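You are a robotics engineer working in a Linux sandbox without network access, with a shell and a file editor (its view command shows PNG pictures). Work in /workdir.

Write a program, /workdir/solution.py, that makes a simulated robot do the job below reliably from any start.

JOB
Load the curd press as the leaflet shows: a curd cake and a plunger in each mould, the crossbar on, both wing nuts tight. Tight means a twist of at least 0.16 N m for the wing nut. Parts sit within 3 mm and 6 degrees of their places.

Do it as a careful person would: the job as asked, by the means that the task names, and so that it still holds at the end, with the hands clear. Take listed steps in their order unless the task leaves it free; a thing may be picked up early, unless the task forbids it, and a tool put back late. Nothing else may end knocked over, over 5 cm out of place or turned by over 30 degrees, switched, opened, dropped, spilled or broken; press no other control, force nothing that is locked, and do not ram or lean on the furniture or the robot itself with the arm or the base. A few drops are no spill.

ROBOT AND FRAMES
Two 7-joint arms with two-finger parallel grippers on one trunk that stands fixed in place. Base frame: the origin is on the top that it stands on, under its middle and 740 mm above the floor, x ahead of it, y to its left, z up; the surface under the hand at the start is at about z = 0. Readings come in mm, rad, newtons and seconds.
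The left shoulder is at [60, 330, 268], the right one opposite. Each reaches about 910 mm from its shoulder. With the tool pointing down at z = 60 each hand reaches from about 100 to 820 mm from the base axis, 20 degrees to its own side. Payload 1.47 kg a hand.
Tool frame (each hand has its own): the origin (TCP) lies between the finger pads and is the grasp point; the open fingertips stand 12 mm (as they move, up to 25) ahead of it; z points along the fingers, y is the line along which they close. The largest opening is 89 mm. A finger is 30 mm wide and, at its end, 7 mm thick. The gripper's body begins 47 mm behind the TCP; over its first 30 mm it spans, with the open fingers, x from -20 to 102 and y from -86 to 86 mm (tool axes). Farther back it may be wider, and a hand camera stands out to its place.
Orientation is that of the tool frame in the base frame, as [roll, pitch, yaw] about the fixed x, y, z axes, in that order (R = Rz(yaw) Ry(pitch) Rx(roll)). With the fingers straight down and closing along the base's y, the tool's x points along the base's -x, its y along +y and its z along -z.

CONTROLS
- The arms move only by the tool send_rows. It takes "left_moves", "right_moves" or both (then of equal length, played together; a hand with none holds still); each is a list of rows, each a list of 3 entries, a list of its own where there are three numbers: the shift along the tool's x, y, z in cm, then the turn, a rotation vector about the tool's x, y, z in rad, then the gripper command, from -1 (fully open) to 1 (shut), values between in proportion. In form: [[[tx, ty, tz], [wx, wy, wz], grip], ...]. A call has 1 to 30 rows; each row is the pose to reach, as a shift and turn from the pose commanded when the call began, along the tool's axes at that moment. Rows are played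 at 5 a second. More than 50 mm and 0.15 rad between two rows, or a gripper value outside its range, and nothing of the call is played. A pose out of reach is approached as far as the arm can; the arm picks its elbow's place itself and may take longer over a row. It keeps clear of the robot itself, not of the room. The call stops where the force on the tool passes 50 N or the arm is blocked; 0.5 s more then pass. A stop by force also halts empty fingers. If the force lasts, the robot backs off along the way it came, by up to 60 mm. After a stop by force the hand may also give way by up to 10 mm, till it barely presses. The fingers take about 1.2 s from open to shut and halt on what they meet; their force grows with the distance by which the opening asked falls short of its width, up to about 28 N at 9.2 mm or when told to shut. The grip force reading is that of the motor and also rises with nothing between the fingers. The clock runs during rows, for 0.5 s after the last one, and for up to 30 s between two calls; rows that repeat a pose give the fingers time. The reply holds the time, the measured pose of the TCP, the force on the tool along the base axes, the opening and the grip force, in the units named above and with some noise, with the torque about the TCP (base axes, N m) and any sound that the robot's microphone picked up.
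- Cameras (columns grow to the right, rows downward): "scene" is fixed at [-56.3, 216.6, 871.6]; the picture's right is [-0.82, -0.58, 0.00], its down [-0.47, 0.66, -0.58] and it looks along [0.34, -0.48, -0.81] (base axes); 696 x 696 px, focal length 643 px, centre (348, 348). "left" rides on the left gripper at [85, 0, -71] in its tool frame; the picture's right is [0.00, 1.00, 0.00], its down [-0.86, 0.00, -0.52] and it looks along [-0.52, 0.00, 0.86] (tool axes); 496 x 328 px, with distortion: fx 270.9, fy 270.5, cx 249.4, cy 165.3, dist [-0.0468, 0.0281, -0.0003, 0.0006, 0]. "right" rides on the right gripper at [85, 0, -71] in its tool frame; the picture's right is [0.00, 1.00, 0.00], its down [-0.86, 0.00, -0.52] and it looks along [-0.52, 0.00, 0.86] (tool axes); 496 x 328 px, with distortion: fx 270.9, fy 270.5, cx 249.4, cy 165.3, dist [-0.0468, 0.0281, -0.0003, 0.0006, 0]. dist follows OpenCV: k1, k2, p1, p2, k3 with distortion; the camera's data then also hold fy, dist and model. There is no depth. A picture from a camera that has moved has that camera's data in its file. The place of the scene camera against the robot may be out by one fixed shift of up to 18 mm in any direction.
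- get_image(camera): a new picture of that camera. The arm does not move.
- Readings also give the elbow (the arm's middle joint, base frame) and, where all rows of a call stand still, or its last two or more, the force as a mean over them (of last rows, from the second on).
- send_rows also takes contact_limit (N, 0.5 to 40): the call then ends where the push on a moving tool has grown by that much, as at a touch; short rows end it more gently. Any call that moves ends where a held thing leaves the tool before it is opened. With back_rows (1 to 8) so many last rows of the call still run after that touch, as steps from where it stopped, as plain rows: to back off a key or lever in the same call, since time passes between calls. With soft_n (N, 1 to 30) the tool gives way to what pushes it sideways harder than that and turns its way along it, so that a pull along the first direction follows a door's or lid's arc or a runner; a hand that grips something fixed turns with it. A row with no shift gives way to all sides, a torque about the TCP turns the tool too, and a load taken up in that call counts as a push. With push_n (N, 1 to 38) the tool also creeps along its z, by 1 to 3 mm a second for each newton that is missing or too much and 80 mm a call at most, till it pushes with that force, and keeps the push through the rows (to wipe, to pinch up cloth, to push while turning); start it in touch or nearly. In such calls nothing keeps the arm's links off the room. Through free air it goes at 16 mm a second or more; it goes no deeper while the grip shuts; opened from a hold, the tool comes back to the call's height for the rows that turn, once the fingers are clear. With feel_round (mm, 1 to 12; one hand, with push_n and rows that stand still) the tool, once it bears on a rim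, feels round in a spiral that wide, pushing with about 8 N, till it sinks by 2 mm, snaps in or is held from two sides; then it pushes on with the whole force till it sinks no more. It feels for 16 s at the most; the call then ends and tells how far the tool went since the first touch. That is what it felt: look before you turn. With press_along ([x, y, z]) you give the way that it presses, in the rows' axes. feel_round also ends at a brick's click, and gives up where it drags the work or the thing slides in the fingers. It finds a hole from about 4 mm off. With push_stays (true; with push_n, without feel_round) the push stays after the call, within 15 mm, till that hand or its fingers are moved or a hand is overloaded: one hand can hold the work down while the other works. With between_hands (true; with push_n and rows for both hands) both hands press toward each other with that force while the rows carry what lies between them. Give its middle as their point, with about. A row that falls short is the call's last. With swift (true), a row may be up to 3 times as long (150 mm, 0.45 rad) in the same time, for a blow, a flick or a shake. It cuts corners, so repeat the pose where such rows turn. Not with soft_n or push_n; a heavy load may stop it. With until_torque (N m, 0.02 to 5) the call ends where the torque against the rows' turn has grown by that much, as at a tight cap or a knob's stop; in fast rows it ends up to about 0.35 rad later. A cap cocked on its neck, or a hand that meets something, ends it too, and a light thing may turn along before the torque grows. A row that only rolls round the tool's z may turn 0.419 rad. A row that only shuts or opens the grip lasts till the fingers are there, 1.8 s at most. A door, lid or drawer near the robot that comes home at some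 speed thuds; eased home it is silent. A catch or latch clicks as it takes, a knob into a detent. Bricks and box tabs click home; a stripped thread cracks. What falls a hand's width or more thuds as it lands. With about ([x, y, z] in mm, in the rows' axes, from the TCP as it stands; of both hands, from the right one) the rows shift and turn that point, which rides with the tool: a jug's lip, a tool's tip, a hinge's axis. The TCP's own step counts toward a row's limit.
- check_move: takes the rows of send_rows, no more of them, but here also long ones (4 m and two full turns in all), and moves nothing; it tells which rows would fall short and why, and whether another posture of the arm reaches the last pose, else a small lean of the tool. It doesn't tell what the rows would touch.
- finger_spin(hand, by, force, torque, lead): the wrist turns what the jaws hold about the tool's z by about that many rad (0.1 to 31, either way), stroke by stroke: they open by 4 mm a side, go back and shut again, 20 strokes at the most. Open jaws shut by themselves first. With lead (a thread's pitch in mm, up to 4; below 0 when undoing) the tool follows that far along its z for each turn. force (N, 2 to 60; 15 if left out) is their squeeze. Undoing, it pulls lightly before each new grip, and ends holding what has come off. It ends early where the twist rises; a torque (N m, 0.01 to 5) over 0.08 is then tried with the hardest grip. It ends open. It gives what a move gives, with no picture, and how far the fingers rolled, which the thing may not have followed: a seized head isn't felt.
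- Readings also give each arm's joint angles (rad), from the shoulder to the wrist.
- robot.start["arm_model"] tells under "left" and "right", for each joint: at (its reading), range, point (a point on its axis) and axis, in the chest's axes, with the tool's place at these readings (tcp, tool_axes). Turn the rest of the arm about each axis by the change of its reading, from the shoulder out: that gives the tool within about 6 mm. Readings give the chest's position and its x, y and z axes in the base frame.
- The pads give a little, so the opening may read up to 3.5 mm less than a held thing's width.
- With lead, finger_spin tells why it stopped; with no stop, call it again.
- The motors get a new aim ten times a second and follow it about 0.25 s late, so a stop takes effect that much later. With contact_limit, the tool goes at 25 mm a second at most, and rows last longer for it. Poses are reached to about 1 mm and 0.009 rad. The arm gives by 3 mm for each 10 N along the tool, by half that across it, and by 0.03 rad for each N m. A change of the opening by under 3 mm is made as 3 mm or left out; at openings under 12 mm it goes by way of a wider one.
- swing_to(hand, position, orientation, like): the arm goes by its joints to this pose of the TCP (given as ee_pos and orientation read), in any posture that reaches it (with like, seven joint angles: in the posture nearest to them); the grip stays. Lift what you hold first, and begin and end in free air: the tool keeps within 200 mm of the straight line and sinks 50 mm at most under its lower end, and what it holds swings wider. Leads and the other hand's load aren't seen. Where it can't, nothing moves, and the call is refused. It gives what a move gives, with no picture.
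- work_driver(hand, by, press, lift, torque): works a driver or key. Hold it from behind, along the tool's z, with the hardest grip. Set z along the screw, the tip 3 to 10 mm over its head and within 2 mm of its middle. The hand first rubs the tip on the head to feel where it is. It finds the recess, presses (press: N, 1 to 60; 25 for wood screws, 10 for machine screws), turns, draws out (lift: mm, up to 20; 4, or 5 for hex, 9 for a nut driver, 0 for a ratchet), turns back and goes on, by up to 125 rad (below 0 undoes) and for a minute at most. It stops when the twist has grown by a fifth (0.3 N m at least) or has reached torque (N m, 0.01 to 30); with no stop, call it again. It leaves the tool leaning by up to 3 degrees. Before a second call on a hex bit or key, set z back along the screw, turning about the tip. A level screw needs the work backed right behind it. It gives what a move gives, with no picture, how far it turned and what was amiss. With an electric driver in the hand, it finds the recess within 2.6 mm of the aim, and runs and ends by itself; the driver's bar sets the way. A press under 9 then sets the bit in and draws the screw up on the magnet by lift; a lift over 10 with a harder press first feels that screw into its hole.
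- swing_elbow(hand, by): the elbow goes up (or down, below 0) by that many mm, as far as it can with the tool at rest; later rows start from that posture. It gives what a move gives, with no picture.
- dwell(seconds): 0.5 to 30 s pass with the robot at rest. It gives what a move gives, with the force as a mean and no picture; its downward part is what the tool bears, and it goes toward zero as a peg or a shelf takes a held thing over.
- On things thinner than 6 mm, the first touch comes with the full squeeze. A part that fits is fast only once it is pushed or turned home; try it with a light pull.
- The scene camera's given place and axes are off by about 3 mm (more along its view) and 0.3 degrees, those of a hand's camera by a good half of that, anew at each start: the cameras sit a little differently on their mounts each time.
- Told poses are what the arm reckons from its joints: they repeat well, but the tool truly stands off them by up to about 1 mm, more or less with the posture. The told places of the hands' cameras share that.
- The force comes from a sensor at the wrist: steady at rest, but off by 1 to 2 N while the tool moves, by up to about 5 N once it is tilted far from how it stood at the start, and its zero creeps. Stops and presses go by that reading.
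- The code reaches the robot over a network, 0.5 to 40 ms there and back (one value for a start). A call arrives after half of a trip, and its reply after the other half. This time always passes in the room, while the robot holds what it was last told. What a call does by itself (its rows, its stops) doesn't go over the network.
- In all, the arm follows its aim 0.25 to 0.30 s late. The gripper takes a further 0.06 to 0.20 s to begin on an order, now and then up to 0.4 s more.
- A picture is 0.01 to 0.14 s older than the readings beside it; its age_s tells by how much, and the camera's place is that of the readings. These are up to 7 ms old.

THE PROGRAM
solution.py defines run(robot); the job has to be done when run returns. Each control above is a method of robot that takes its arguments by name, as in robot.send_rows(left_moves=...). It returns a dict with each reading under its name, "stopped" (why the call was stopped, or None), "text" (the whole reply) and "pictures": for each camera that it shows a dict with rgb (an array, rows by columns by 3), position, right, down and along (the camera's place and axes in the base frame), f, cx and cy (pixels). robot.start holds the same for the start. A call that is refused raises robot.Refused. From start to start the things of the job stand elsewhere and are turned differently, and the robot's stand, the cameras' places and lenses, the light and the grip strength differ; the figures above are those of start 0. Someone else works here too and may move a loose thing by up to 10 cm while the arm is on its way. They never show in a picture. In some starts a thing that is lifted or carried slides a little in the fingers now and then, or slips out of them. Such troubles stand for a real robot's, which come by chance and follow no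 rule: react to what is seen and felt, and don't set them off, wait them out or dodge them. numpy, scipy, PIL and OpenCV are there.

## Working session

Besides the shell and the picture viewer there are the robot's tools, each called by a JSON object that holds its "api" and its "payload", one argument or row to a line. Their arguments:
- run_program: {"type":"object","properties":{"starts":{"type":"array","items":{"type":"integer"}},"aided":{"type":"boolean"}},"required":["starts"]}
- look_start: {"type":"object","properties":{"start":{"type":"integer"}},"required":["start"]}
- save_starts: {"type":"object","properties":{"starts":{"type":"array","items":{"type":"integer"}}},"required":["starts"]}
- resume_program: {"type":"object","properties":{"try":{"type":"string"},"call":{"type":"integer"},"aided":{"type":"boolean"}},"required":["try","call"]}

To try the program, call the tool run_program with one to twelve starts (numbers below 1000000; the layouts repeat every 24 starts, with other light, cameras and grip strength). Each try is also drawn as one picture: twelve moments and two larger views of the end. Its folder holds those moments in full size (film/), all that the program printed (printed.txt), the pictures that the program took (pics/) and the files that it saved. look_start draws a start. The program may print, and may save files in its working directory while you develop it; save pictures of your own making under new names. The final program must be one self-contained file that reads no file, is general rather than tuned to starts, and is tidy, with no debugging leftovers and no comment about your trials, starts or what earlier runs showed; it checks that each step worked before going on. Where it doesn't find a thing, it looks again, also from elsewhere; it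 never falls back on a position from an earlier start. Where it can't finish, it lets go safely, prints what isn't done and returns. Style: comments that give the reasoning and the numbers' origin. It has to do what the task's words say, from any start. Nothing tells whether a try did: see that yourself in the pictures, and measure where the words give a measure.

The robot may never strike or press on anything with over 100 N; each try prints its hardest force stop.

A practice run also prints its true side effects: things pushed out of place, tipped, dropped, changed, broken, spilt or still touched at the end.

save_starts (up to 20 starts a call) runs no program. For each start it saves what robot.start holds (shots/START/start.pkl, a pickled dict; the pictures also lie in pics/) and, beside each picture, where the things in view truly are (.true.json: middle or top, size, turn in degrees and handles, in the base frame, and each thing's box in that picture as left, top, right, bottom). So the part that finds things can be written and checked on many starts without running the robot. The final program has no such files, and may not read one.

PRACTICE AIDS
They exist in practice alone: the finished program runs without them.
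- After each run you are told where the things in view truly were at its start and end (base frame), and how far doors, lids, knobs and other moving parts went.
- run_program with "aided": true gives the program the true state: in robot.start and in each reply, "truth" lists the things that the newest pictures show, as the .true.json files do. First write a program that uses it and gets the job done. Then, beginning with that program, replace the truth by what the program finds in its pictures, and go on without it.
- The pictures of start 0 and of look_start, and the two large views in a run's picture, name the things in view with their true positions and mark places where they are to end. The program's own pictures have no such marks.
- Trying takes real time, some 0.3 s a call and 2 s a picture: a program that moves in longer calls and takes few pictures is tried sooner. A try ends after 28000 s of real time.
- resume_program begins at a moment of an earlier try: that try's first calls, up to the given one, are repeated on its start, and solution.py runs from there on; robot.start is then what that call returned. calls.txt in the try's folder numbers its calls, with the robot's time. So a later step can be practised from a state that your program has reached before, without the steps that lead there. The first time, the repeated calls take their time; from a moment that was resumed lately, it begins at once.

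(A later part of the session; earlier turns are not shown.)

```bash
cd /workdir && cat src/e_search.py src/f_motion.py
```

```text
# ---------------------------------------------------------------- finding things

CELL = 2                              # the maps' grid, about one pixel of a picture taken from the survey height
MAP_X, MAP_Y = np.arange(20, 660, CELL), np.arange(-780, 780, CELL)     # what the hands reach in front of the trunk
BEARINGS = 12                         # classes of edge direction
# log(red / blue) of each thing's faces, with room for the cameras' colour casts: wood is warm, the table is below 0.
WARMTH = {"press": (-0.05, 1.2), "bar": (0.33, 0.9), "plunger": (0.42, 1.2), "mould": (0.03, 0.55),
          "cake": (-0.05, 0.3), "nut": (-0.05, 0.45), "leaflet": (0, 0.5)}
LEAFLET_AT_REST = frame((0, 0, 133), turn_about(1, -np.pi / 3))         # its face leans back by 30 degrees


class Overhead:
    """The pictures laid on level planes: an edge at a plane's height falls on the same cells in all of them."""

    def __init__(self, pictures):
        self.pictures, self.planes = pictures, {}

    def plane(self, z):
        """For each bearing, a map of how surely an edge runs that way at the height z."""
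        if z not in self.planes:
            grid = np.stack(np.meshgrid(MAP_X[1::4] + CELL / 2, MAP_Y[1::4] + CELL / 2, [z], indexing="ij"), -1)[:, :, 0]
            edges, seen = 0, 0.3
            for picture in self.pictures:
                pixels = cv2.resize(np.float32(picture.project(grid)), None, fx=4, fy=4)
                flat, clear = sample(picture.colour, pixels), sample(picture.clear, pixels)
                slope = cv2.Scharr(flat, -1, 0, 1, scale=1 / 32) + 1j * cv2.Scharr(flat, -1, 1, 0, scale=1 / 32)
                # Squaring doubles the slope's angle, so that it doesn't matter which side is the brighter.
                square = -(slope ** 2).mean(2) / (cv2.GaussianBlur(flat.mean(2), (0, 0), 3) + 25) ** 2
                size = abs(square) + 1e-9
                edges, seen = edges + clear * np.tanh(np.sqrt(size) / FAINT_EDGE) ** 2 * square / size, seen + clear
            ways = np.exp(-2j * np.pi * np.arange(BEARINGS) / BEARINGS).astype(np.complex64)
            self.planes[z] = [np.pad((edges / seen * way).real, 130) for way in ways]
        return self.planes[z]

    def score(self, outline, pose):
        """The mean edge strength under an outline's level edges, with pose's origin put on each cell in turn."""
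        points, ways = carry(pose, outline[:, :3]), outline[:, 3:6] @ pose[:3, :3].T
        use = (abs(ways[:, 2]) < 0.4) & (points[:, 2] < 100)
        cells = np.rint(points[use] / (CELL, CELL, 10)).astype(int)
        bearings = np.rint(np.arctan2(ways[use, 1], ways[use, 0]) / np.pi * BEARINGS).astype(int) % BEARINGS
        total = np.zeros((len(MAP_X), len(MAP_Y)), np.float32)
        for (i, j, k), bearing in zip(cells + (130, 130, 0), bearings):
            total += self.plane(10 * k)[bearing][i:i + len(MAP_X), j:j + len(MAP_Y)]
        return total / len(cells)

    def guesses(self, kind, rest, floors, yaws):
        """The poses at which the outline scores best, each with its score."""
        size = max(abs(x) + max(shape[:2]) for x, shape in SOLIDS[kind])
        outline = Thing(kind, rest).outline(np.array([1, 0, 3000]), size / 7)
        poses = [standing((0, 0, floor), yaw) @ rest for floor in floors for yaw in yaws]
        best, which = np.zeros((len(MAP_X), len(MAP_Y)), np.float32), np.zeros((len(MAP_X), len(MAP_Y)), np.int16)
        for index, pose in enumerate(poses):
            score = self.score(outline, pose)
            np.putmask(which, score > best, index)
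            np.maximum(best, score, out=best)
        peaks = np.argwhere((best == ndimage.maximum_filter(best, 11)) & (best > 0.4 * best.max() + 0.02))
        peaks = sorted(peaks, key=lambda cell: -best[tuple(cell)])[:150]
        return [(best[i, j], frame((MAP_X[i], MAP_Y[j], 0)) @ poses[which[i, j]]) for i, j in peaks]


@functools.lru_cache
def body_points(kind):
    """Points spread through a thing's body, in its own frame."""
    size = max(abs(x) + max(shape[:4]) for x, shape in SOLIDS[kind])
    points = np.random.default_rng(0).uniform(-size, size, (40000, 3))
    depth = np.min([solid.distance(points) for solid in Thing(kind, np.eye(4)).solids()], 0)
    return points[(depth < -1) & (points[:, 2] > -15)][:200]


def colour_share(thing, pictures, others):
    """How much of the thing has its kind's colour in the pictures."""
    points, (low, high), fits = carry(thing.pose, body_points(thing.kind)), WARMTH[thing.kind], []
    for picture in pictures:
        seen = picture.shows(points) & ~hidden(points, picture.eye, others)
        colour = sample(picture.colour, picture.project(points)[None])[0][seen] + 4
        warmth = np.log(colour[:, 0] / colour[:, 2])
        fits.append(np.clip(np.minimum(warmth - low, high - warmth) / 0.12 + 1, 0, 1))
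    return np.concatenate(fits).sum() / (len(np.concatenate(fits)) + 10)


def overlaps(thing, others):
    """Whether it stands in the room that one of the others takes up, their hollows included."""
    def inside(a, b):
        solids = [Solid(b.pose @ frame((x, 0, 0)), *shape[:5]) for x, shape in SOLIDS[b.kind]]
        return np.mean(np.min([solid.distance(carry(a.pose, body_points(a.kind))) for solid in solids], 0) < 0) > 0.15
    return any(inside(thing, other) or inside(other, thing) for other in others)


def resting(kind, tilt):
    if kind == "leaflet":
        return LEAFLET_AT_REST
    return raised(tipped(kind, tilt), -Thing(kind, tipped(kind, tilt)).lowest()) if tilt else np.eye(4)


def search(view, kind, known, fixtures, fallen_too=False):
    """Things of a kind apart from the known ones, the likeliest first, each with a mark from 0 to 1."""
    floors = (0,) if kind in ("press", "leaflet") else (0, 10, 20)
    others, marked, found = solids_of(known) + fixtures, [], []
    for tilt in (0, *FALLEN_TILTS.get(kind, ()) * fallen_too):
        # The yaw's step moves a thing's ends by 5 mm, an edge's width on the maps; half a turn changes nothing that stands.
        count = {"press": 80, "bar": 76, "leaflet": 132, "nut": 14}.get(kind, 1)
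        yaws = np.linspace(-np.pi, np.pi, 32, endpoint=False) if tilt else np.linspace(-np.pi / 2, np.pi / 2, count, endpoint=False)
        rough = []
        for score, pose in view.guesses(kind, resting(kind, tilt), floors, yaws):
            thing = Thing(kind, pose)
            if not overlaps(thing, known) and least_gap(thing.point(0.5)[None], [np.eye(4)], fixtures) > 8:
                rough.append((score * colour_share(thing, view.pictures, others), thing))
        for _, thing in sorted(rough, key=lambda pair: -pair[0])[:8]:
            share = measure(thing, view.pictures, SEARCH_SPREAD["fallen" if tilt else kind], others)
            marked.append((share * colour_share(thing, view.pictures, others) - 0.05 * thing.fallen, thing))
    for mark, thing in sorted(marked, key=lambda pair: -pair[0]):
        if not overlaps(thing, known + [other for _, other in found]):
            found.append((mark, thing))
    return found


SEARCH_SPREAD = {"press": (3, 3, 0, 0, 0, 0.02), "leaflet": (4, 15, 2, 0, 0.02, 0.02), "bar": (3, 3, 5, 0.02, 0.02, 0.02),
                 "mould": (3, 3, 4, 0.15, 0.15, 0), "cake": (3, 3, 4, 0.15, 0.15, 0), "plunger": (3, 3, 4, 0.1, 0.1, 0),
                 "nut": (2, 2, 4, 0.03, 0.03, 0.15), "fallen": (3, 4, 3, 0.12, 0.12, 0)}


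# ---------------------------------------------------------------- moving an arm

OWN_GAP = 20          # the robot halts a row at about this gap in the sphere model
CRUISE_FLOOR = 170    # between places, hands and loads stay above the press's posts (150 high)
UNSEEN_TOP = 270      # where it hasn't looked, the program takes the room as filled up to the leaflet's height
LOAD_TILT = 1.1       # how far a hand with a load may lean
YAWS, FINE_YAWS = np.radians(np.arange(0, 360, 30)), np.radians(np.arange(0, 360, 15))
CAMERA_PLACE = (85, 0, -71)


class Trouble(Exception):
    """A step did not work out; it may be tried again."""


class Missing(Trouble):
    """A thing is not where it was believed to be, so the table has to be looked over anew."""


def between(start, goal, stride):
    """Poses on the straight way to goal, at most stride mm and 0.1 rad apart."""
    step = inverse(start) @ goal
    rotvec = Rotation.from_matrix(step[:3, :3]).as_rotvec()
    count = int(max(np.linalg.norm(step[:3, 3]) / stride, np.linalg.norm(rotvec) / 0.1)) + 1
    return [start @ frame(step[:3, 3] * k / count, turn(rotvec * k / count)) for k in range(1, count + 1)]


def apart(a, b):
    """How far two poses differ in mm, with a turn counted at 100 mm from its axis."""
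    step = inverse(a) @ b
    return max(np.linalg.norm(step[:3, 3]), 100 * Rotation.from_matrix(step[:3, :3]).magnitude())


def effort(a, b, loaded=False):
    """The joint motion between postures; the last joint's counts less, as it only rolls the hand.

    Bending the wrist over to its other side swings the hand up level, which is not done with a load.
    """
    flip = np.where((a[..., 5] * b[..., 5] < 0) & (abs(a - b)[..., 5] > 1.7), np.inf if loaded else 1, 0)
    return np.linalg.norm((a - b) * [1, 1, 1, 1, 1, 1, 0.5], axis=-1) + flip


class Hand:
    """One arm with its gripper and camera. Both hands share the readings and the list of tall obstacles."""

    def __init__(self, robot, side, readings, tall):
        self.robot, self.side, self.readings, self.tall = robot, side, readings, tall
        self.arm, self.other = Arm(side, robot.start), None
        self.aim, self.opening = self.pose, WIDE_OPEN      # as last commanded
        self.load = np.zeros((0, 4))                       # spheres round what it holds, in tool axes
        self.mount, self.calibrated, self.parked = np.zeros(6), False, False
        self.random = np.random.default_rng(0)

    def call(self, control, **arguments):
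        try:
            reply = getattr(self.robot, control)(**arguments)
        except self.robot.Refused as refusal:
            raise Trouble(f"{control} was refused ({refusal})")
        self.readings.update(reply)
        return reply

    def reading(self, name):
        return np.array(self.readings[f"{self.side}_{name}"], float)

    @property
    def pose(self):
        return frame(self.reading("ee_pos"), Rotation.from_euler("xyz", self.reading("orientation")).as_matrix())

    @property
    def joints(self):
        return self.reading("joint angles")

    @property
    def width(self):
        return float(self.reading("gripper_width"))

    @property
    def spheres(self):
        return self.arm.spheres(self.joints)[0]

    def look(self):
        """A picture, once the arm has come to rest: pictures are up to 0.14 s older than the readings."""
        self.call("dwell", seconds=0.5)
        data = self.call("get_image", camera=self.side)["pictures"][self.side]
        in_view = np.vstack([self.spheres[self.arm.link < 7], self.other.spheres, MAST])
        return Picture(data, self.mount, self.pose, self.width, in_view)

    # ---- rows

    def play(self, poses, **options):
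        """Send the poses as rows, and return why the call stopped, if it did."""
        grip = float(np.clip(1 - 2 * self.opening / WIDE_OPEN, -1, 1))
        steps = [inverse(self.aim) @ pose for pose in poses]
        rows = [[(step[:3, 3] / 10).tolist(), Rotation.from_matrix(step[:3, :3]).as_rotvec().tolist(), grip] for step in steps]
        stopped = self.call("send_rows", **{self.side + "_moves": rows}, **options)["stopped"] or ""
        if "row's line" in stopped:      # after a touch the command stays on its line, as far as the tool got
            self.aim = min(between(self.aim, poses[-1], 0.2), key=lambda pose: np.linalg.norm((pose - self.pose)[:3, 3]))
        else:
            self.aim = self.pose if stopped or apart(self.pose, poses[-1]) > 2.5 else poses[-1]
        return stopped

    def line(self, goal, stride=20, **options):
        """Go straight toward goal, by stride mm a row, and return how far short of it the tool ended.

        The robot also stops where it believes the load lost. With a lightly held cake that is often a false
        alarm, and the next picture tells; so the move goes on.
        """
        for _ in range(8):
            poses = between(self.aim, goal, stride)
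            stopped = self.play(poses[:30], **options)
            if "left the tool" not in stopped and (stopped or apart(self.aim, goal) < 1e-3 or apart(self.aim, poses[0]) < 1):
                break
        return apart(self.aim, goal)

    def go(self, goal, stride=20):
        """A straight move through free air, which has to arrive."""
        if self.line(goal, stride) > 2.5:
            raise Trouble(f"the {self.side} hand did not get through to {goal[:3, 3].round()}")

    def rise(self, height):
        """Straight up to that height, or as far as the arm gets."""
        if self.aim[2, 3] < height:
            self.line(raised(self.aim, min(30, height - self.aim[2, 3])), 6)
            self.line(raised(self.aim, height - self.aim[2, 3]))

    def grip(self, opening):
        self.opening = min(opening, WIDE_OPEN)
        if self.play([self.aim]):
            self.play([self.aim])

    def grip_softly(self, opening):
        """Close on something soft. Fingers that halt on it early go on to hunt for their force, squeezing and letting
        go by turns; so they are opened and closed anew until they stay at rest."""
        wide = self.opening
        for _ in range(12):
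            self.opening = opening
            restless, width = self.play([self.aim]) or abs(self.width - opening) > 2, self.width
            for _ in range(3):
                restless = restless or abs(self.call("dwell", seconds=0.5)[self.side + "_gripper_width"] - width) > 0.8
            if not restless:
                return
            self.grip(wide)

    def roll(self, angle, stride, **options):
        """Roll about the tool's z, in the long rows that are allowed for that."""
        return self.play([rolled(self.aim, by) for by in np.linspace(0, angle, int(abs(angle) / stride) + 2)[1:]], **options)

    # ---- swings

    def slack(self, q, cruising=True, opening=WIDE_OPEN):
        """By how many mm the postures q beat the wanted gaps; below 0 they don't.

        Unless cruising, the hand and its load are left to the finer check against the things' solids.
        """
        arm = self.arm
        spheres, tools = arm.spheres(q, opening), arm.tool(q)
        held = np.tile(self.load, (len(tools), 1, 1))
        held[..., :3] = np.einsum("nij,sj->nsi", tools[:, :3, :3], self.load[:, :3]) + tools[:, None, :3, 3]
        outer = np.concatenate([spheres[:, arm.link == 7], held], 1)
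        swept = spheres[:, (arm.link >= 3) & (arm.link < 7)]
        gaps = [arm.own_gap(spheres) - OWN_GAP, 500 * (arm.stop_gap(q) - 0.04),
                gap_between(spheres[:, arm.link >= 3], self.other.spheres) - OWN_GAP,
                (spheres[..., 2] - spheres[..., 3])[:, (arm.link == 3) | (arm.link == 4)].min(1) - UNSEEN_TOP - 25]
        if cruising:
            swept = np.concatenate([swept, outer], 1)
            gaps += [gap_between(outer, part) - OWN_GAP for part in (spheres[:, arm.link <= 2], self.other.spheres, MAST)]
        gaps.append((swept[..., 2] - swept[..., 3]).min(1) - CRUISE_FLOOR + (0 if cruising else 30))
        gaps += [(solid.distance(swept[..., :3]) - swept[..., 3]).min(1) - 25 for solid in self.tall]
        if len(self.load):
            gaps.append(200 * (-tools[:, 2, 2] - np.cos(LOAD_TILT)))
        return np.minimum.reduce(gaps)

    def route(self, goal, shunned):
        """Postures that lead to goal by straight lines in joint space: two trees that grow toward each other."""
        start, slack = self.joints, functools.partial(self.slack, opening=self.width + 6)
        least = min(0, slack(np.array([start, goal])).min()) - 2
        shunned = [(q, 0.5 * min(1, effort(q, start), effort(q, goal))) for q in shunned]

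        def is_clear(a, b):
            q = np.linspace(a, b, int(abs(b - a).max() / 0.06) + 2)
            return (all(effort(q, bad).min() >= room for bad, room in shunned)
                    and slack(q[len(q) // 2][None])[0] >= least and slack(q).min() >= least)

        if is_clear(start, goal):
            return [start, goal]
        trees = [[[start]], [[goal]]]
        for attempt in range(1500):
            grown, other = trees[attempt % 2], trees[1 - attempt % 2]
            aim = start + self.random.random(7) * (goal - start) + self.random.normal(0, 0.25 + attempt / 1000, 7)
            aim = np.clip(aim, self.arm.low + 0.1, self.arm.high - 0.1)
            branch = min(grown, key=lambda path: np.linalg.norm(path[-1] - aim))
            aim = branch[-1] + (aim - branch[-1]) * min(1, 1.0 / np.linalg.norm(aim - branch[-1]))
            if not is_clear(branch[-1], aim):
                continue
            grown.append(branch + [aim])
            partner = min(other, key=lambda path: np.linalg.norm(path[-1] - aim))
            if is_clear(aim, partner[-1]):
                path = (grown[-1] + partner[::-1])[::-1 if attempt % 2 else 1]
                corners, at = [start], 0
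                while at < len(path) - 1:
                    at = next(i for i in range(len(path) - 1, at, -1) if i == at + 1 or is_clear(path[at], path[i]))
                    corners.append(path[at])
                return corners
        raise Trouble(f"no clear way for the {self.side} arm")

    def hops(self, corners):
        """The route cut into hops over which the tool bows out by 40 mm at most, so that swing_to takes them as they are."""
        for a, b in itertools.pairwise(corners):
            first, middle, last = self.arm.tool(np.linspace(a, b, 3))[:, :3, 3]
            count = max(abs(b - a).max() / 1.2, np.sqrt(np.linalg.norm(middle - (first + last) / 2) / 40))
            yield from np.linspace(a, b, int(count) + 2)[1:]

    def hop(self, q):
        """One swing_to; False if the robot refuses it."""
        pose = self.arm.tool(q)[0]
        for _ in range(5):
            try:
                stopped = self.call("swing_to", hand=self.side, position=pose[:3, 3].tolist(), like=q.tolist(),
                                    orientation=Rotation.from_matrix(pose[:3, :3]).as_euler("xyz").tolist())["stopped"]
            except Trouble:      # it may stand too near itself for a swing: rows can still lead out of that
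                self.line(between(self.aim, pose, 25)[0])
                return False
            self.aim = self.pose if stopped else pose
            if not stopped:
                return True
            if "left the tool" not in stopped:
                break
        raise Trouble(f"the {self.side} arm was {stopped}")

    def swing(self, goal):
        """Take the arm to the posture goal; round a posture that the robot refuses it tries another route."""
        self.parked, shunned = False, []
        for _ in range(6):
            refused = next((q for q in self.hops(self.route(goal, shunned)) if not self.hop(q)), None)
            if refused is None:
                return
            shunned.append(refused)
        raise Trouble(f"the {self.side} arm finds no way")

    def ways(self, poses, opening=WIDE_OPEN):
        """The postures at poses[0] from which rows get through all of poses, with a cost for tight ones."""
        arm = self.arm
        q = arm.postures(poses[-1], 0.12)
        if len(q):
            q = q[self.slack(q, len(poses) == 1, opening) >= 0]
        if not len(q):
            return q, np.zeros(0)
        path, arrived = arm.follow(q, poses[::-1])
        slack = np.min([self.slack(postures, False, opening) for postures in path] + [self.slack(path[-1], True, opening)], 0)
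        room = np.min([arm.own_gap(arm.spheres(postures, opening)) for postures in path[[0, -1]]], 0) - OWN_GAP
        cost = np.maximum(0, 25 - room) / 8 + 8 * np.maximum(0, 0.3 - arm.stop_gap(path).min(0))
        return path[-1][arrived & (slack >= 0)], cost[arrived & (slack >= 0)]

    def choices(self, columns):
        """For columns of poses, each with a cost of its own: all their ways as postures, costs and column numbers."""
        found = [(np.zeros((0, 7)), np.zeros(0), np.zeros(0, int))]
        for number, (poses, own_cost) in enumerate(columns):
            q, cost = self.ways(poses)
            found.append((q, cost + own_cost, np.full(len(q), number)))
        return [np.concatenate(part) for part in zip(*found)]

    def reach(self, columns):
        """Swing to the top of the column that is the easiest to get through, and return that column's poses."""
        q, cost, number = self.choices(columns)
        cost = cost + effort(q, self.joints, len(self.load))
        if not np.isfinite(cost).any():
            raise Trouble(f"the {self.side} arm has no room there")
        self.swing(q[cost.argmin()])
        return columns[number[cost.argmin()]][0]

    def park(self):
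        """Out to its own side and high up, where the arm hides nothing and is in nobody's way."""
        if not self.parked:
            place = self.arm.shoulder + (110, np.copysign(310, self.arm.shoulder[1]), 150)
            self.reach([([pointing_down(place, yaw)], 0) for yaw in YAWS[::3]])
            self.parked = True
```

```bash
cd /workdir && sed -n 1,370p src/g_job.py
```

```text
# ---------------------------------------------------------------- the job

# The leaflet's order, with the places of the parts' feet in the press's frame: each stands on the one before.
STEPS = [("mould", (SEAT_X, 0, TRAY_TOP)), ("mould", (-SEAT_X, 0, TRAY_TOP)),
         ("cake", (SEAT_X, 0, TRAY_TOP)), ("cake", (-SEAT_X, 0, TRAY_TOP)),
         ("plunger", (SEAT_X, 0, 68)), ("plunger", (-SEAT_X, 0, 68)),
         ("bar", (0, 0, 120)), ("nut", (POST_X, 0, 138)), ("nut", (-POST_X, 0, 138))]

# width: between the fingers when held; asked: the opening asked; opened: the same with about 6 mm of air to each side;
# tips: the fingertips' height over the foot; offsets: the grip's distance from the middle, away from the camera;
# enters: the foot's height over its place when it first meets something; leaves: the same when it is let go.
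Handling = collections.namedtuple("Handling", "width asked opened tips offsets enters leaves")
HANDLING = {
    "mould": Handling(59, 0, 73, 37, (0,), 5, 0),
    # A cake gives: at 44 mm it is held with 3 N, half of what would dent it.
    "cake": Handling(44.5, 44, 63, 24, (0,), 62, 0),
    "plunger": Handling(22.7, 0, 42, 30, (0,), 20, 0),
    # Off its middle, so that one of its holes is in the picture.
    "bar": Handling(32, 0, 47, 1.5, (30, 70), 30, 0),
    # Across the wings' tips, which leaves the bore in view. It sinks onto the post till the thread begins.
    "nut": Handling(41.6, 0, 55, 6, (0,), 12, 7.3)}
HOVER_FOOT = CRUISE_FLOOR + 15      # the height of a carried part's foot
HOLDING_FORCE = 0.7                 # empty fingers read up to 0.3 N, and on a soft cake 1.4 or more
SURE = 0.4                          # things in view match with 0.5 to 0.9 of their outline, mere clutter with 0.3
# Where a part catches on a rim or a post it is tried to the sides, by steps that the posts' tapered tips take up;
# farther along the tool's x, which the camera judges less well, as it looks from that side.
ASIDES = 1.2 * np.array([(0, 0), (0, 0), (1, 0), (-1, 0), (0, 1), (0, -1), (2, 0), (-2, 0), (1, 1), (-1, -1), (1, -1), (-1, 1)])

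# What stands low on the table of the robot itself: the mast's foot and plate, and the arms' columns with their flanges.
ROBOT_FEET = [Solid(np.eye(4), 48, 48, 0, 85, True), Solid(np.eye(4), 72, 27, 85, 105),
              *[Solid(frame((60, y, 0)), radius, radius, 0, top, True) for y in (330, -330) for radius, top in ((65, 15), (48, 160))]]

BOARD_TOP = 15                    # the parts lie on boards 10 mm thick, which aren't looked for
RING_PLAY = 1.3                   # how far a mould can slide in its ring on the tray
HUB_WIDTH, HUB_TOP = 17, 149      # a nut's hub, once the nut is down on the bar
HUB_OPENED = 25                   # 3 mm of air to each side of the hub's foot
TWIST = 0.25                      # N m: the 0.16 asked, the thread's friction (0.03) and three times the reading's noise


def looking_down(eye, yaw):
    """A tool pose that leans so that the camera, at eye, looks nearly straight down."""
    rot = pointing_down((0, 0, 0), yaw)[:3, :3] @ turn_about(1, 0.45)
    return frame(eye - rot @ CAMERA_PLACE, rot)


def upright(thing):
    """Its pose stood straight under its top, which is what pictures from above show best."""
    return standing(thing.point(1) - HEIGHT[thing.kind] * UP, yaw_of(thing.pose))


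def other_end_up(kind, pose):
    """A mould's or cake's two ends are alike."""
    return pose @ frame((0, 0, HEIGHT[kind]), turn_about(1, np.pi))


def contact_of(kind, offset=0):
    """The middle of the pads' contact in the frame of the part that they hold, with the tool's axes."""
    contact = pointing_down((-offset, 0, (HANDLING[kind].tips + HEIGHT[kind]) / 2), 0)
    return rolled(contact, np.pi / 2) if kind == "nut" else contact


def tcp_to_contact(kind):
    handling = HANDLING[kind]
    return frame((0, 0, fingertip(handling.width) - (HEIGHT[kind] - handling.tips) / 2))


def hold_of(kind, offset=0, lean=0):
    """The tool's pose in the frame of the part that it holds."""
    return contact_of(kind, offset) @ frame(rot=turn_about(1, lean)) @ inverse(tcp_to_contact(kind))


def yaws_of(kind):
    """The turns about its axis that leave a part as it was."""
    return YAWS[::6] if kind in ("bar", "nut") else YAWS


def spread_of(kind, shift, tilt):
    return shift, shift, shift, *(tilt * (0.3 if kind == "bar" else 1),) * 2, {"bar": shift / 150, "nut": shift / 20}.get(kind, 0)


def release_pose(kind, goal, in_hand):
    """The tool's pose for letting go of a part over goal, and from how far above it the last, slow way begins."""
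    handling = HANDLING[kind]
    tool = goal @ inverse(in_hand)
    lift = handling.leaves
    if kind == "cake":      # the fingers don't fit into the mould: they stop 2 mm over its rim, and the cake drops
        lift = goal[2, 3] + HEIGHT["mould"] + 2 - carry(tool, np.vstack(finger_parts(handling.width)))[:, 2].min()
    return raised(tool, lift), handling.enters + 10 - lift


def rolled_by(start, pose):
    """The roll from start to pose, for strokes of about half a turn."""
    return wrap(yaw_of(inverse(start) @ pose) - np.pi / 2) + np.pi / 2


def load_spheres(kind, in_hand):
    return np.c_[carry(in_hand, body_points(kind)[:40]), np.full(40, 8)]


class Job:
    def __init__(self, robot):
        readings, self.tall = dict(robot.start), [Solid(np.eye(4), 2000, 2000, 0, UNSEEN_TOP)]
        self.hand, idle = Hand(robot, "right", readings, self.tall), Hand(robot, "left", readings, self.tall)
        self.hand.other, idle.other = idle, self.hand
        self.press, self.leaflet = None, []
        self.loose, self.placed = [], []
        self.refuted = []                       # where a close look did not find the part that a survey had shown
        self.held = self.in_hand = None         # the part in the fingers, and its pose in the tool's frame
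        self.stood = None                       # where the part stood that is on its way to the press
        self.free_spots = []                    # where small parts have stood level, and so may be set down
        self.done = self.failures = 0

    def use(self, hand):
        """One arm works at a time, while the other is parked."""
        hand.other.park()
        self.hand = hand
        return hand

    def things(self, but=None):
        return [thing for thing in [self.press] + self.leaflet + self.loose + self.placed if thing and thing is not but]

    def obstacles(self, but=None):
        return solids_of(self.things(but)) + ROBOT_FEET

    # ---- finding the parts

    def overview(self, eye):
        columns = [([looking_down(eye, yaw)], 0) for yaw in YAWS[3::6]]
        for hand in (self.hand, self.hand.other):
            with contextlib.suppress(Trouble):
                self.use(hand).reach(columns)
                return [hand.look()]
        return []

    def look_round(self, point):
        """Pictures of a point from four sides."""
        hand, pictures = self.hand, []
        for yaw in yaw_of(hand.aim) + np.pi / 2 * np.arange(4):
            columns = [([pointing_down((*point[:2], height), yaw + by) @ frame((30, 0, 0))], 3 * abs(by))
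                       for by in (0, 0.35, -0.35) for height in (225, 290)]
            with contextlib.suppress(Trouble):
                hand.reach(columns)
                pictures.append(hand.look())
        return pictures

    def best(self, view, kind, count, least=0.33, rivals=()):
        """Up to count things of a kind. The parts are laid out round the press, so far ones count for less."""
        ranked = []
        for mark, thing in search(view, kind, self.things(), ROBOT_FEET, self.failures > 0) + list(rivals):
            if self.press:
                mark *= np.interp(np.linalg.norm((thing.pose - self.press.pose)[:2, 3]), (550, 750), (1, 0))
            ranked.append((mark - 0.15 * sum(np.linalg.norm(spot - thing.point(0.5)) < 12 for spot in self.refuted), thing))
        found = []
        for mark, thing in sorted(ranked, key=lambda pair: -pair[0]):
            if mark > least and not overlaps(thing, found):
                found.append(thing)
        return found[:count]

    def find_press(self, view):
        known = self.press
        if known:
            seen = Thing("press", known.pose)
            if measure(seen, view.pictures, SEARCH_SPREAD["press"], solids_of(self.placed)) < SURE:
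                seen = next((thing for mark, thing in search(view, "press", self.leaflet, ROBOT_FEET) if mark > 0.25), seen)
            if apart(seen.pose, known.pose) > 4:      # its two ends look alike: it counts as turned the least
                self.move_press(rolled(seen.pose, np.pi * round((yaw_of(known.pose) - yaw_of(seen.pose)) / np.pi)))
        else:
            self.press = next(iter(self.best(view, "press", 1)), None)

    def survey(self, pictures=(), rivals=()):
        """Look over the table for the press, the leaflet and all parts still to go in.

        If one is missing, look from elsewhere and be less choosy: each part is seen closely before it is touched.
        """
        wanted, pictures = collections.Counter(kind for kind, _ in STEPS[len(self.placed):]), list(pictures)
        for x, shift, least in ((270, 0, 0.33), (380, 90, 0.3), (190, -90, 0.25)):
            stations = [y + shift for y in (-500, -310, -120, 70, 260, 450)]
            stations = [y for y in stations if not self.press or abs(y - self.press.pose[1, 3]) < 420]
            for y in sorted(stations, reverse=self.hand.side == "left"):
                pictures += self.overview(np.array([x, y, 480]))
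            if not pictures:
                continue
            view, self.loose = Overhead(pictures), []
            self.find_press(view)
            self.leaflet = self.leaflet or self.best(view, "leaflet", 1)
            # Large things first: they rule out their own edges as parts of smaller ones.
            for kind in sorted(wanted, key=("bar", "mould", "plunger", "cake", "nut").index):
                self.loose += self.best(view, kind, wanted[kind], least, [pair for pair in rivals if pair[1].kind == kind])
            if self.press and self.leaflet and len(self.loose) == wanted.total():
                break
        if not self.press:
            raise Missing("the press is nowhere to be seen")
        # Hands may go low within 200 mm of the things found; beyond that they stay high.
        spots = np.array([thing.pose[:2, 3] for thing in self.loose + [self.press]] + [self.hand.pose[:2, 3]] * bool(self.done))
        low, high = spots.min(0) - 200, spots.max(0) + 200
        fence = [(0, low[1] - 1000), (0, high[1] + 1000), (high[0] + 1000, 0)]
        self.tall[:] = solids_of(self.leaflet) + [Solid(frame((x, y, 0)), 1000, 1000, 0, UNSEEN_TOP) for x, y in fence]

    def calibrate(self):
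        """The camera sits some 2 mm off its told place. Seen from all sides, the press shows by how much."""
        hand, press, others = self.hand, Thing("press", self.press.pose), solids_of(self.things(self.press))
        if hand.calibrated:
            return
        pictures = self.look_round(press.point(0))
        shares = [measure(press, pictures, (3, 3, 0, 0, 0, 0.01), others, None, (2,) * 3 + (0.004,) * 3) for _ in range(2)]
        if len(pictures) < 2 or shares[-1] < 0.5:
            hand.mount[:] = 0
            raise Missing(f"the {hand.side} camera does not see the press well")
        self.move_press(press.pose)
        hand.calibrated = True

    def move_press(self, pose):
        pose = standing((*pose[:2, 3], self.press.pose[2, 3]), yaw_of(pose))
        by = pose @ inverse(self.press.pose)
        for thing in [self.press] + self.placed:
            thing.pose = by @ thing.pose

    # ---- choosing a grip

    def whim(self):
        """A random cost that grows with each mishap, so that what has failed is tried another way."""
        return self.failures * self.hand.random.random()

    def column(self, kind, near, tool, foot, but=None):
        """The poses from cruising height down to near and on to tool, with a cost that grows as the fingers' room shrinks.

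        foot is the height of the part's foot at the end.
        """
        top = raised(near, max(HOVER_FOOT - foot - near[2, 3] + tool[2, 3], 5))
        gap = hand_gap(between(top, near, 15) + between(near, tool, 8), HANDLING[kind].opened, self.obstacles(but))
        gap = min(gap, carry(tool, HAND_SKIN)[:, 2].min() - BOARD_TOP)
        return [([top] + between(top, near, 80) + [tool], max(0, 14 - gap) / 3 + self.whim())] if gap > 1.5 else []

    def pick_columns(self, thing, hold):
        # From afar a tilt is known to 5 degrees; on a board's edge (10 mm thick) a small part leans by twice that or more.
        kind, pose = thing.kind, upright(thing) if tilt_of(thing.pose) < 0.15 else thing.pose
        back = frame((0, 0, HANDLING[kind].tips - HEIGHT[kind] - 20))
        grasps = [rolled(pose, yaw) @ hold for yaw in yaws_of(kind)]
        return [column for grasp in grasps for column in self.column(kind, grasp @ back, grasp, pose[2, 3], thing)]

    def place_columns(self, kind, in_hand, place):
        """Columns that end where the part is let go. All but the bar may be turned at will."""
        columns = []
        for yaw in YAWS[::6] if kind == "bar" else FINE_YAWS:
            tool, approach = release_pose(kind, rolled(self.press.pose @ frame(place), yaw), in_hand)
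            columns += self.column(kind, raised(tool, approach), tool, (tool @ in_hand)[2, 3])
        return columns

    def plan(self, kind, place):
        """The part, hold, posture and column for which picking and placing together take the least effort.

        The other hand takes over, or the hand leans against the part's axis, only where there is no room otherwise.
        """
        things = [thing for thing in self.loose if thing.kind == kind and not thing.fallen]
        all_leans = [(0,)] if kind == "bar" else [(0,), (0.3, -0.3)]
        for leans, hand in itertools.product(all_leans if things else [], (self.hand, self.hand.other)):
            self.use(hand)
            plans = []
            for offset, lean in itertools.product(HANDLING[kind].offsets, leans):
                hold = hold_of(kind, offset, lean)
                hand.load = load_spheres(kind, inverse(hold))
                there, cost_there, _ = hand.choices(self.place_columns(kind, inverse(hold), place))
                for thing in things:
                    columns = self.pick_columns(thing, hold)
                    here, cost, number = hand.choices(columns)
                    cost = cost + 0.4 * effort(here, hand.joints) + offset / 20
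                    cost += (cost_there + effort(here[:, None], there, True)).min(1, initial=np.inf)
                    plans += [(cost[i], thing, hold, here[i], columns[number[i]][0]) for i in np.flatnonzero(cost < np.inf)]
            hand.load = hand.load[:0]
            if plans:
                return min(plans, key=lambda plan: plan[0])[1:]
        raise Missing(f"no {kind} is in reach")

    # ---- picking

    def fetch(self, kind, place):
        # After a mishap any of them may lie: from afar, a nut on its wings looks like one that stands.
        for thing in [thing for thing in self.loose if thing.kind == kind != "bar" and (thing.fallen or self.failures)]:
            self.stand_up(thing)
        thing, hold, posture, poses = self.plan(kind, place)
        self.calibrate()
        self.hand.grip(HANDLING[kind].opened)
        self.hand.swing(posture)
        self.take(thing, hold, poses)
        if kind != "bar" and thing.tilt < 0.1 and thing.pose[2, 3] < BOARD_TOP:
            self.free_spots.append(thing.pose)
        self.lift()

    def see_standing(self, thing, pictures, starts):
        """Measure a part that stands by itself, and return its share in the last picture.

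        Its tilt is the least sure: it counts as upright unless that fits clearly worse.
        """
        kind, others, guesses = thing.kind, solids_of(self.things(thing)), []
        for pose in starts:
            guesses += [(upright(Thing(kind, pose)), spread_of(kind, 4, 0), 0), (pose, spread_of(kind, 4, 0.15), 0.05)]
        measure_likeliest(thing, pictures, guesses, others)
        return measure(thing, pictures[-1:], (0.5, 0.5, 0.1, 0, 0, 0), others)

    def take(self, thing, hold, poses):
        """From the top of a column, go down to a part and close the fingers on it."""
        hand, kind = self.hand, thing.kind
        handling, pictures, starts = HANDLING[kind], [], []
        back, grasp = inverse(poses[-1]) @ poses[-2], poses[-1]
        # One look from cruising height and one from just above it, as it may have been moved meanwhile.
        for _ in range(2):
            pictures.append(hand.look())
            starts.append(thing.pose)
            if self.see_standing(thing, pictures, starts) < SURE:
                thing.pose = starts[0]
                self.refuted.append(thing.point(0.5))
                raise Missing(f"the {kind} is not where it was")
            yaw = yaw_of(inverse(thing.pose) @ grasp @ inverse(hold))
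            thing.pose = rolled(thing.pose, np.pi * round(yaw / np.pi) if kind in ("bar", "nut") else yaw)
            grasp = thing.pose @ hold
            if hand_gap(between(grasp @ back, grasp, 8), handling.opened, self.obstacles(thing)) < 0:
                raise Trouble(f"the {kind} stands so that this grip has no room")
            hand.go(grasp @ back)
        self.close_on(thing, grasp)

    def close_on(self, thing, grasp):
        hand, kind, handling = self.hand, thing.kind, HANDLING[thing.kind]
        short = hand.line(grasp, 3, contact_limit=5)
        if short > (12 if thing.fallen else 4):      # beside a fallen part the fingers may come down on a board
            raise Trouble(f"the fingers met something beside the {kind}")
        if short > 0.3:
            hand.go(raised(hand.aim, 1))
        (hand.grip_softly if kind == "cake" else hand.grip)(handling.asked)
        if abs(hand.width - handling.width) > 3 or hand.reading("finger_force") < HOLDING_FORCE:
            raise Missing(f"the fingers did not close on the {kind}")
        self.held, self.in_hand = thing, inverse(hand.pose) @ thing.pose
        self.in_hand[1, 3] -= carry(self.in_hand, (0, 0, handling.tips))[1]      # closing has centred it

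    def lift(self):
        hand, thing = self.hand, self.held
        self.loose.remove(thing)
        self.stood, hand.load = thing.pose, load_spheres(thing.kind, self.in_hand)
        hand.rise(hand.aim[2, 3] + HOVER_FOOT - thing.lowest())

    def holds(self):
        hand = self.hand
        return abs(hand.width - HANDLING[self.held.kind].width) < 5 and hand.reading("finger_force") > HOLDING_FORCE

    def see_held(self):
        """A picture, and from it how the part now sits in the fingers."""
        hand, thing, kind = self.hand, Thing(self.held.kind, None), self.held.kind
        picture, tool = hand.look(), hand.pose
        if not self.holds():
            raise Missing(f"the {kind} slipped out")
        if kind == "cake":
            thing.squash = np.array([1, (hand.width + 1) / 50, 1])
        # It may have slid down the fingers or pivoted between them. One picture tells depth and tilt poorly, so it
        # counts as unmoved unless that fits clearly worse; only a cake creeps, and only the bar sags.
        creep, turns = 1.5 if kind == "cake" else 0.2, {"bar": (0, 0.02, 0.01), "nut": (0, 0, 0.05)}.get(kind, (0, 0, 0))
        pose = tool @ self.in_hand
        guesses = [(pose, (1, 0.4, creep, *turns), 0), (raised(pose, -8), (1, 0.4, 6, *turns), 0.05),
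                   (pose, (1.5, 0.4, 2, 0, 0.25, turns[2]), 0.1)]
        if measure_likeliest(thing, [picture], guesses, solids_of(self.things(self.held)), tool @ tcp_to_contact(kind)) < 0.3:
            raise Trouble(f"the {kind} sits askew in the fingers")
        self.in_hand = inverse(tool) @ thing.pose
        return picture

    # ---- placing

    def see_place(self, picture, kind, place):
        """The place as this very picture shows it, so that the errors of arm and camera cancel against the part's."""
        press = Thing("press", self.press.pose)
        beside = [Thing(self.held.kind, picture.tool @ self.in_hand)] if self.held else []
```

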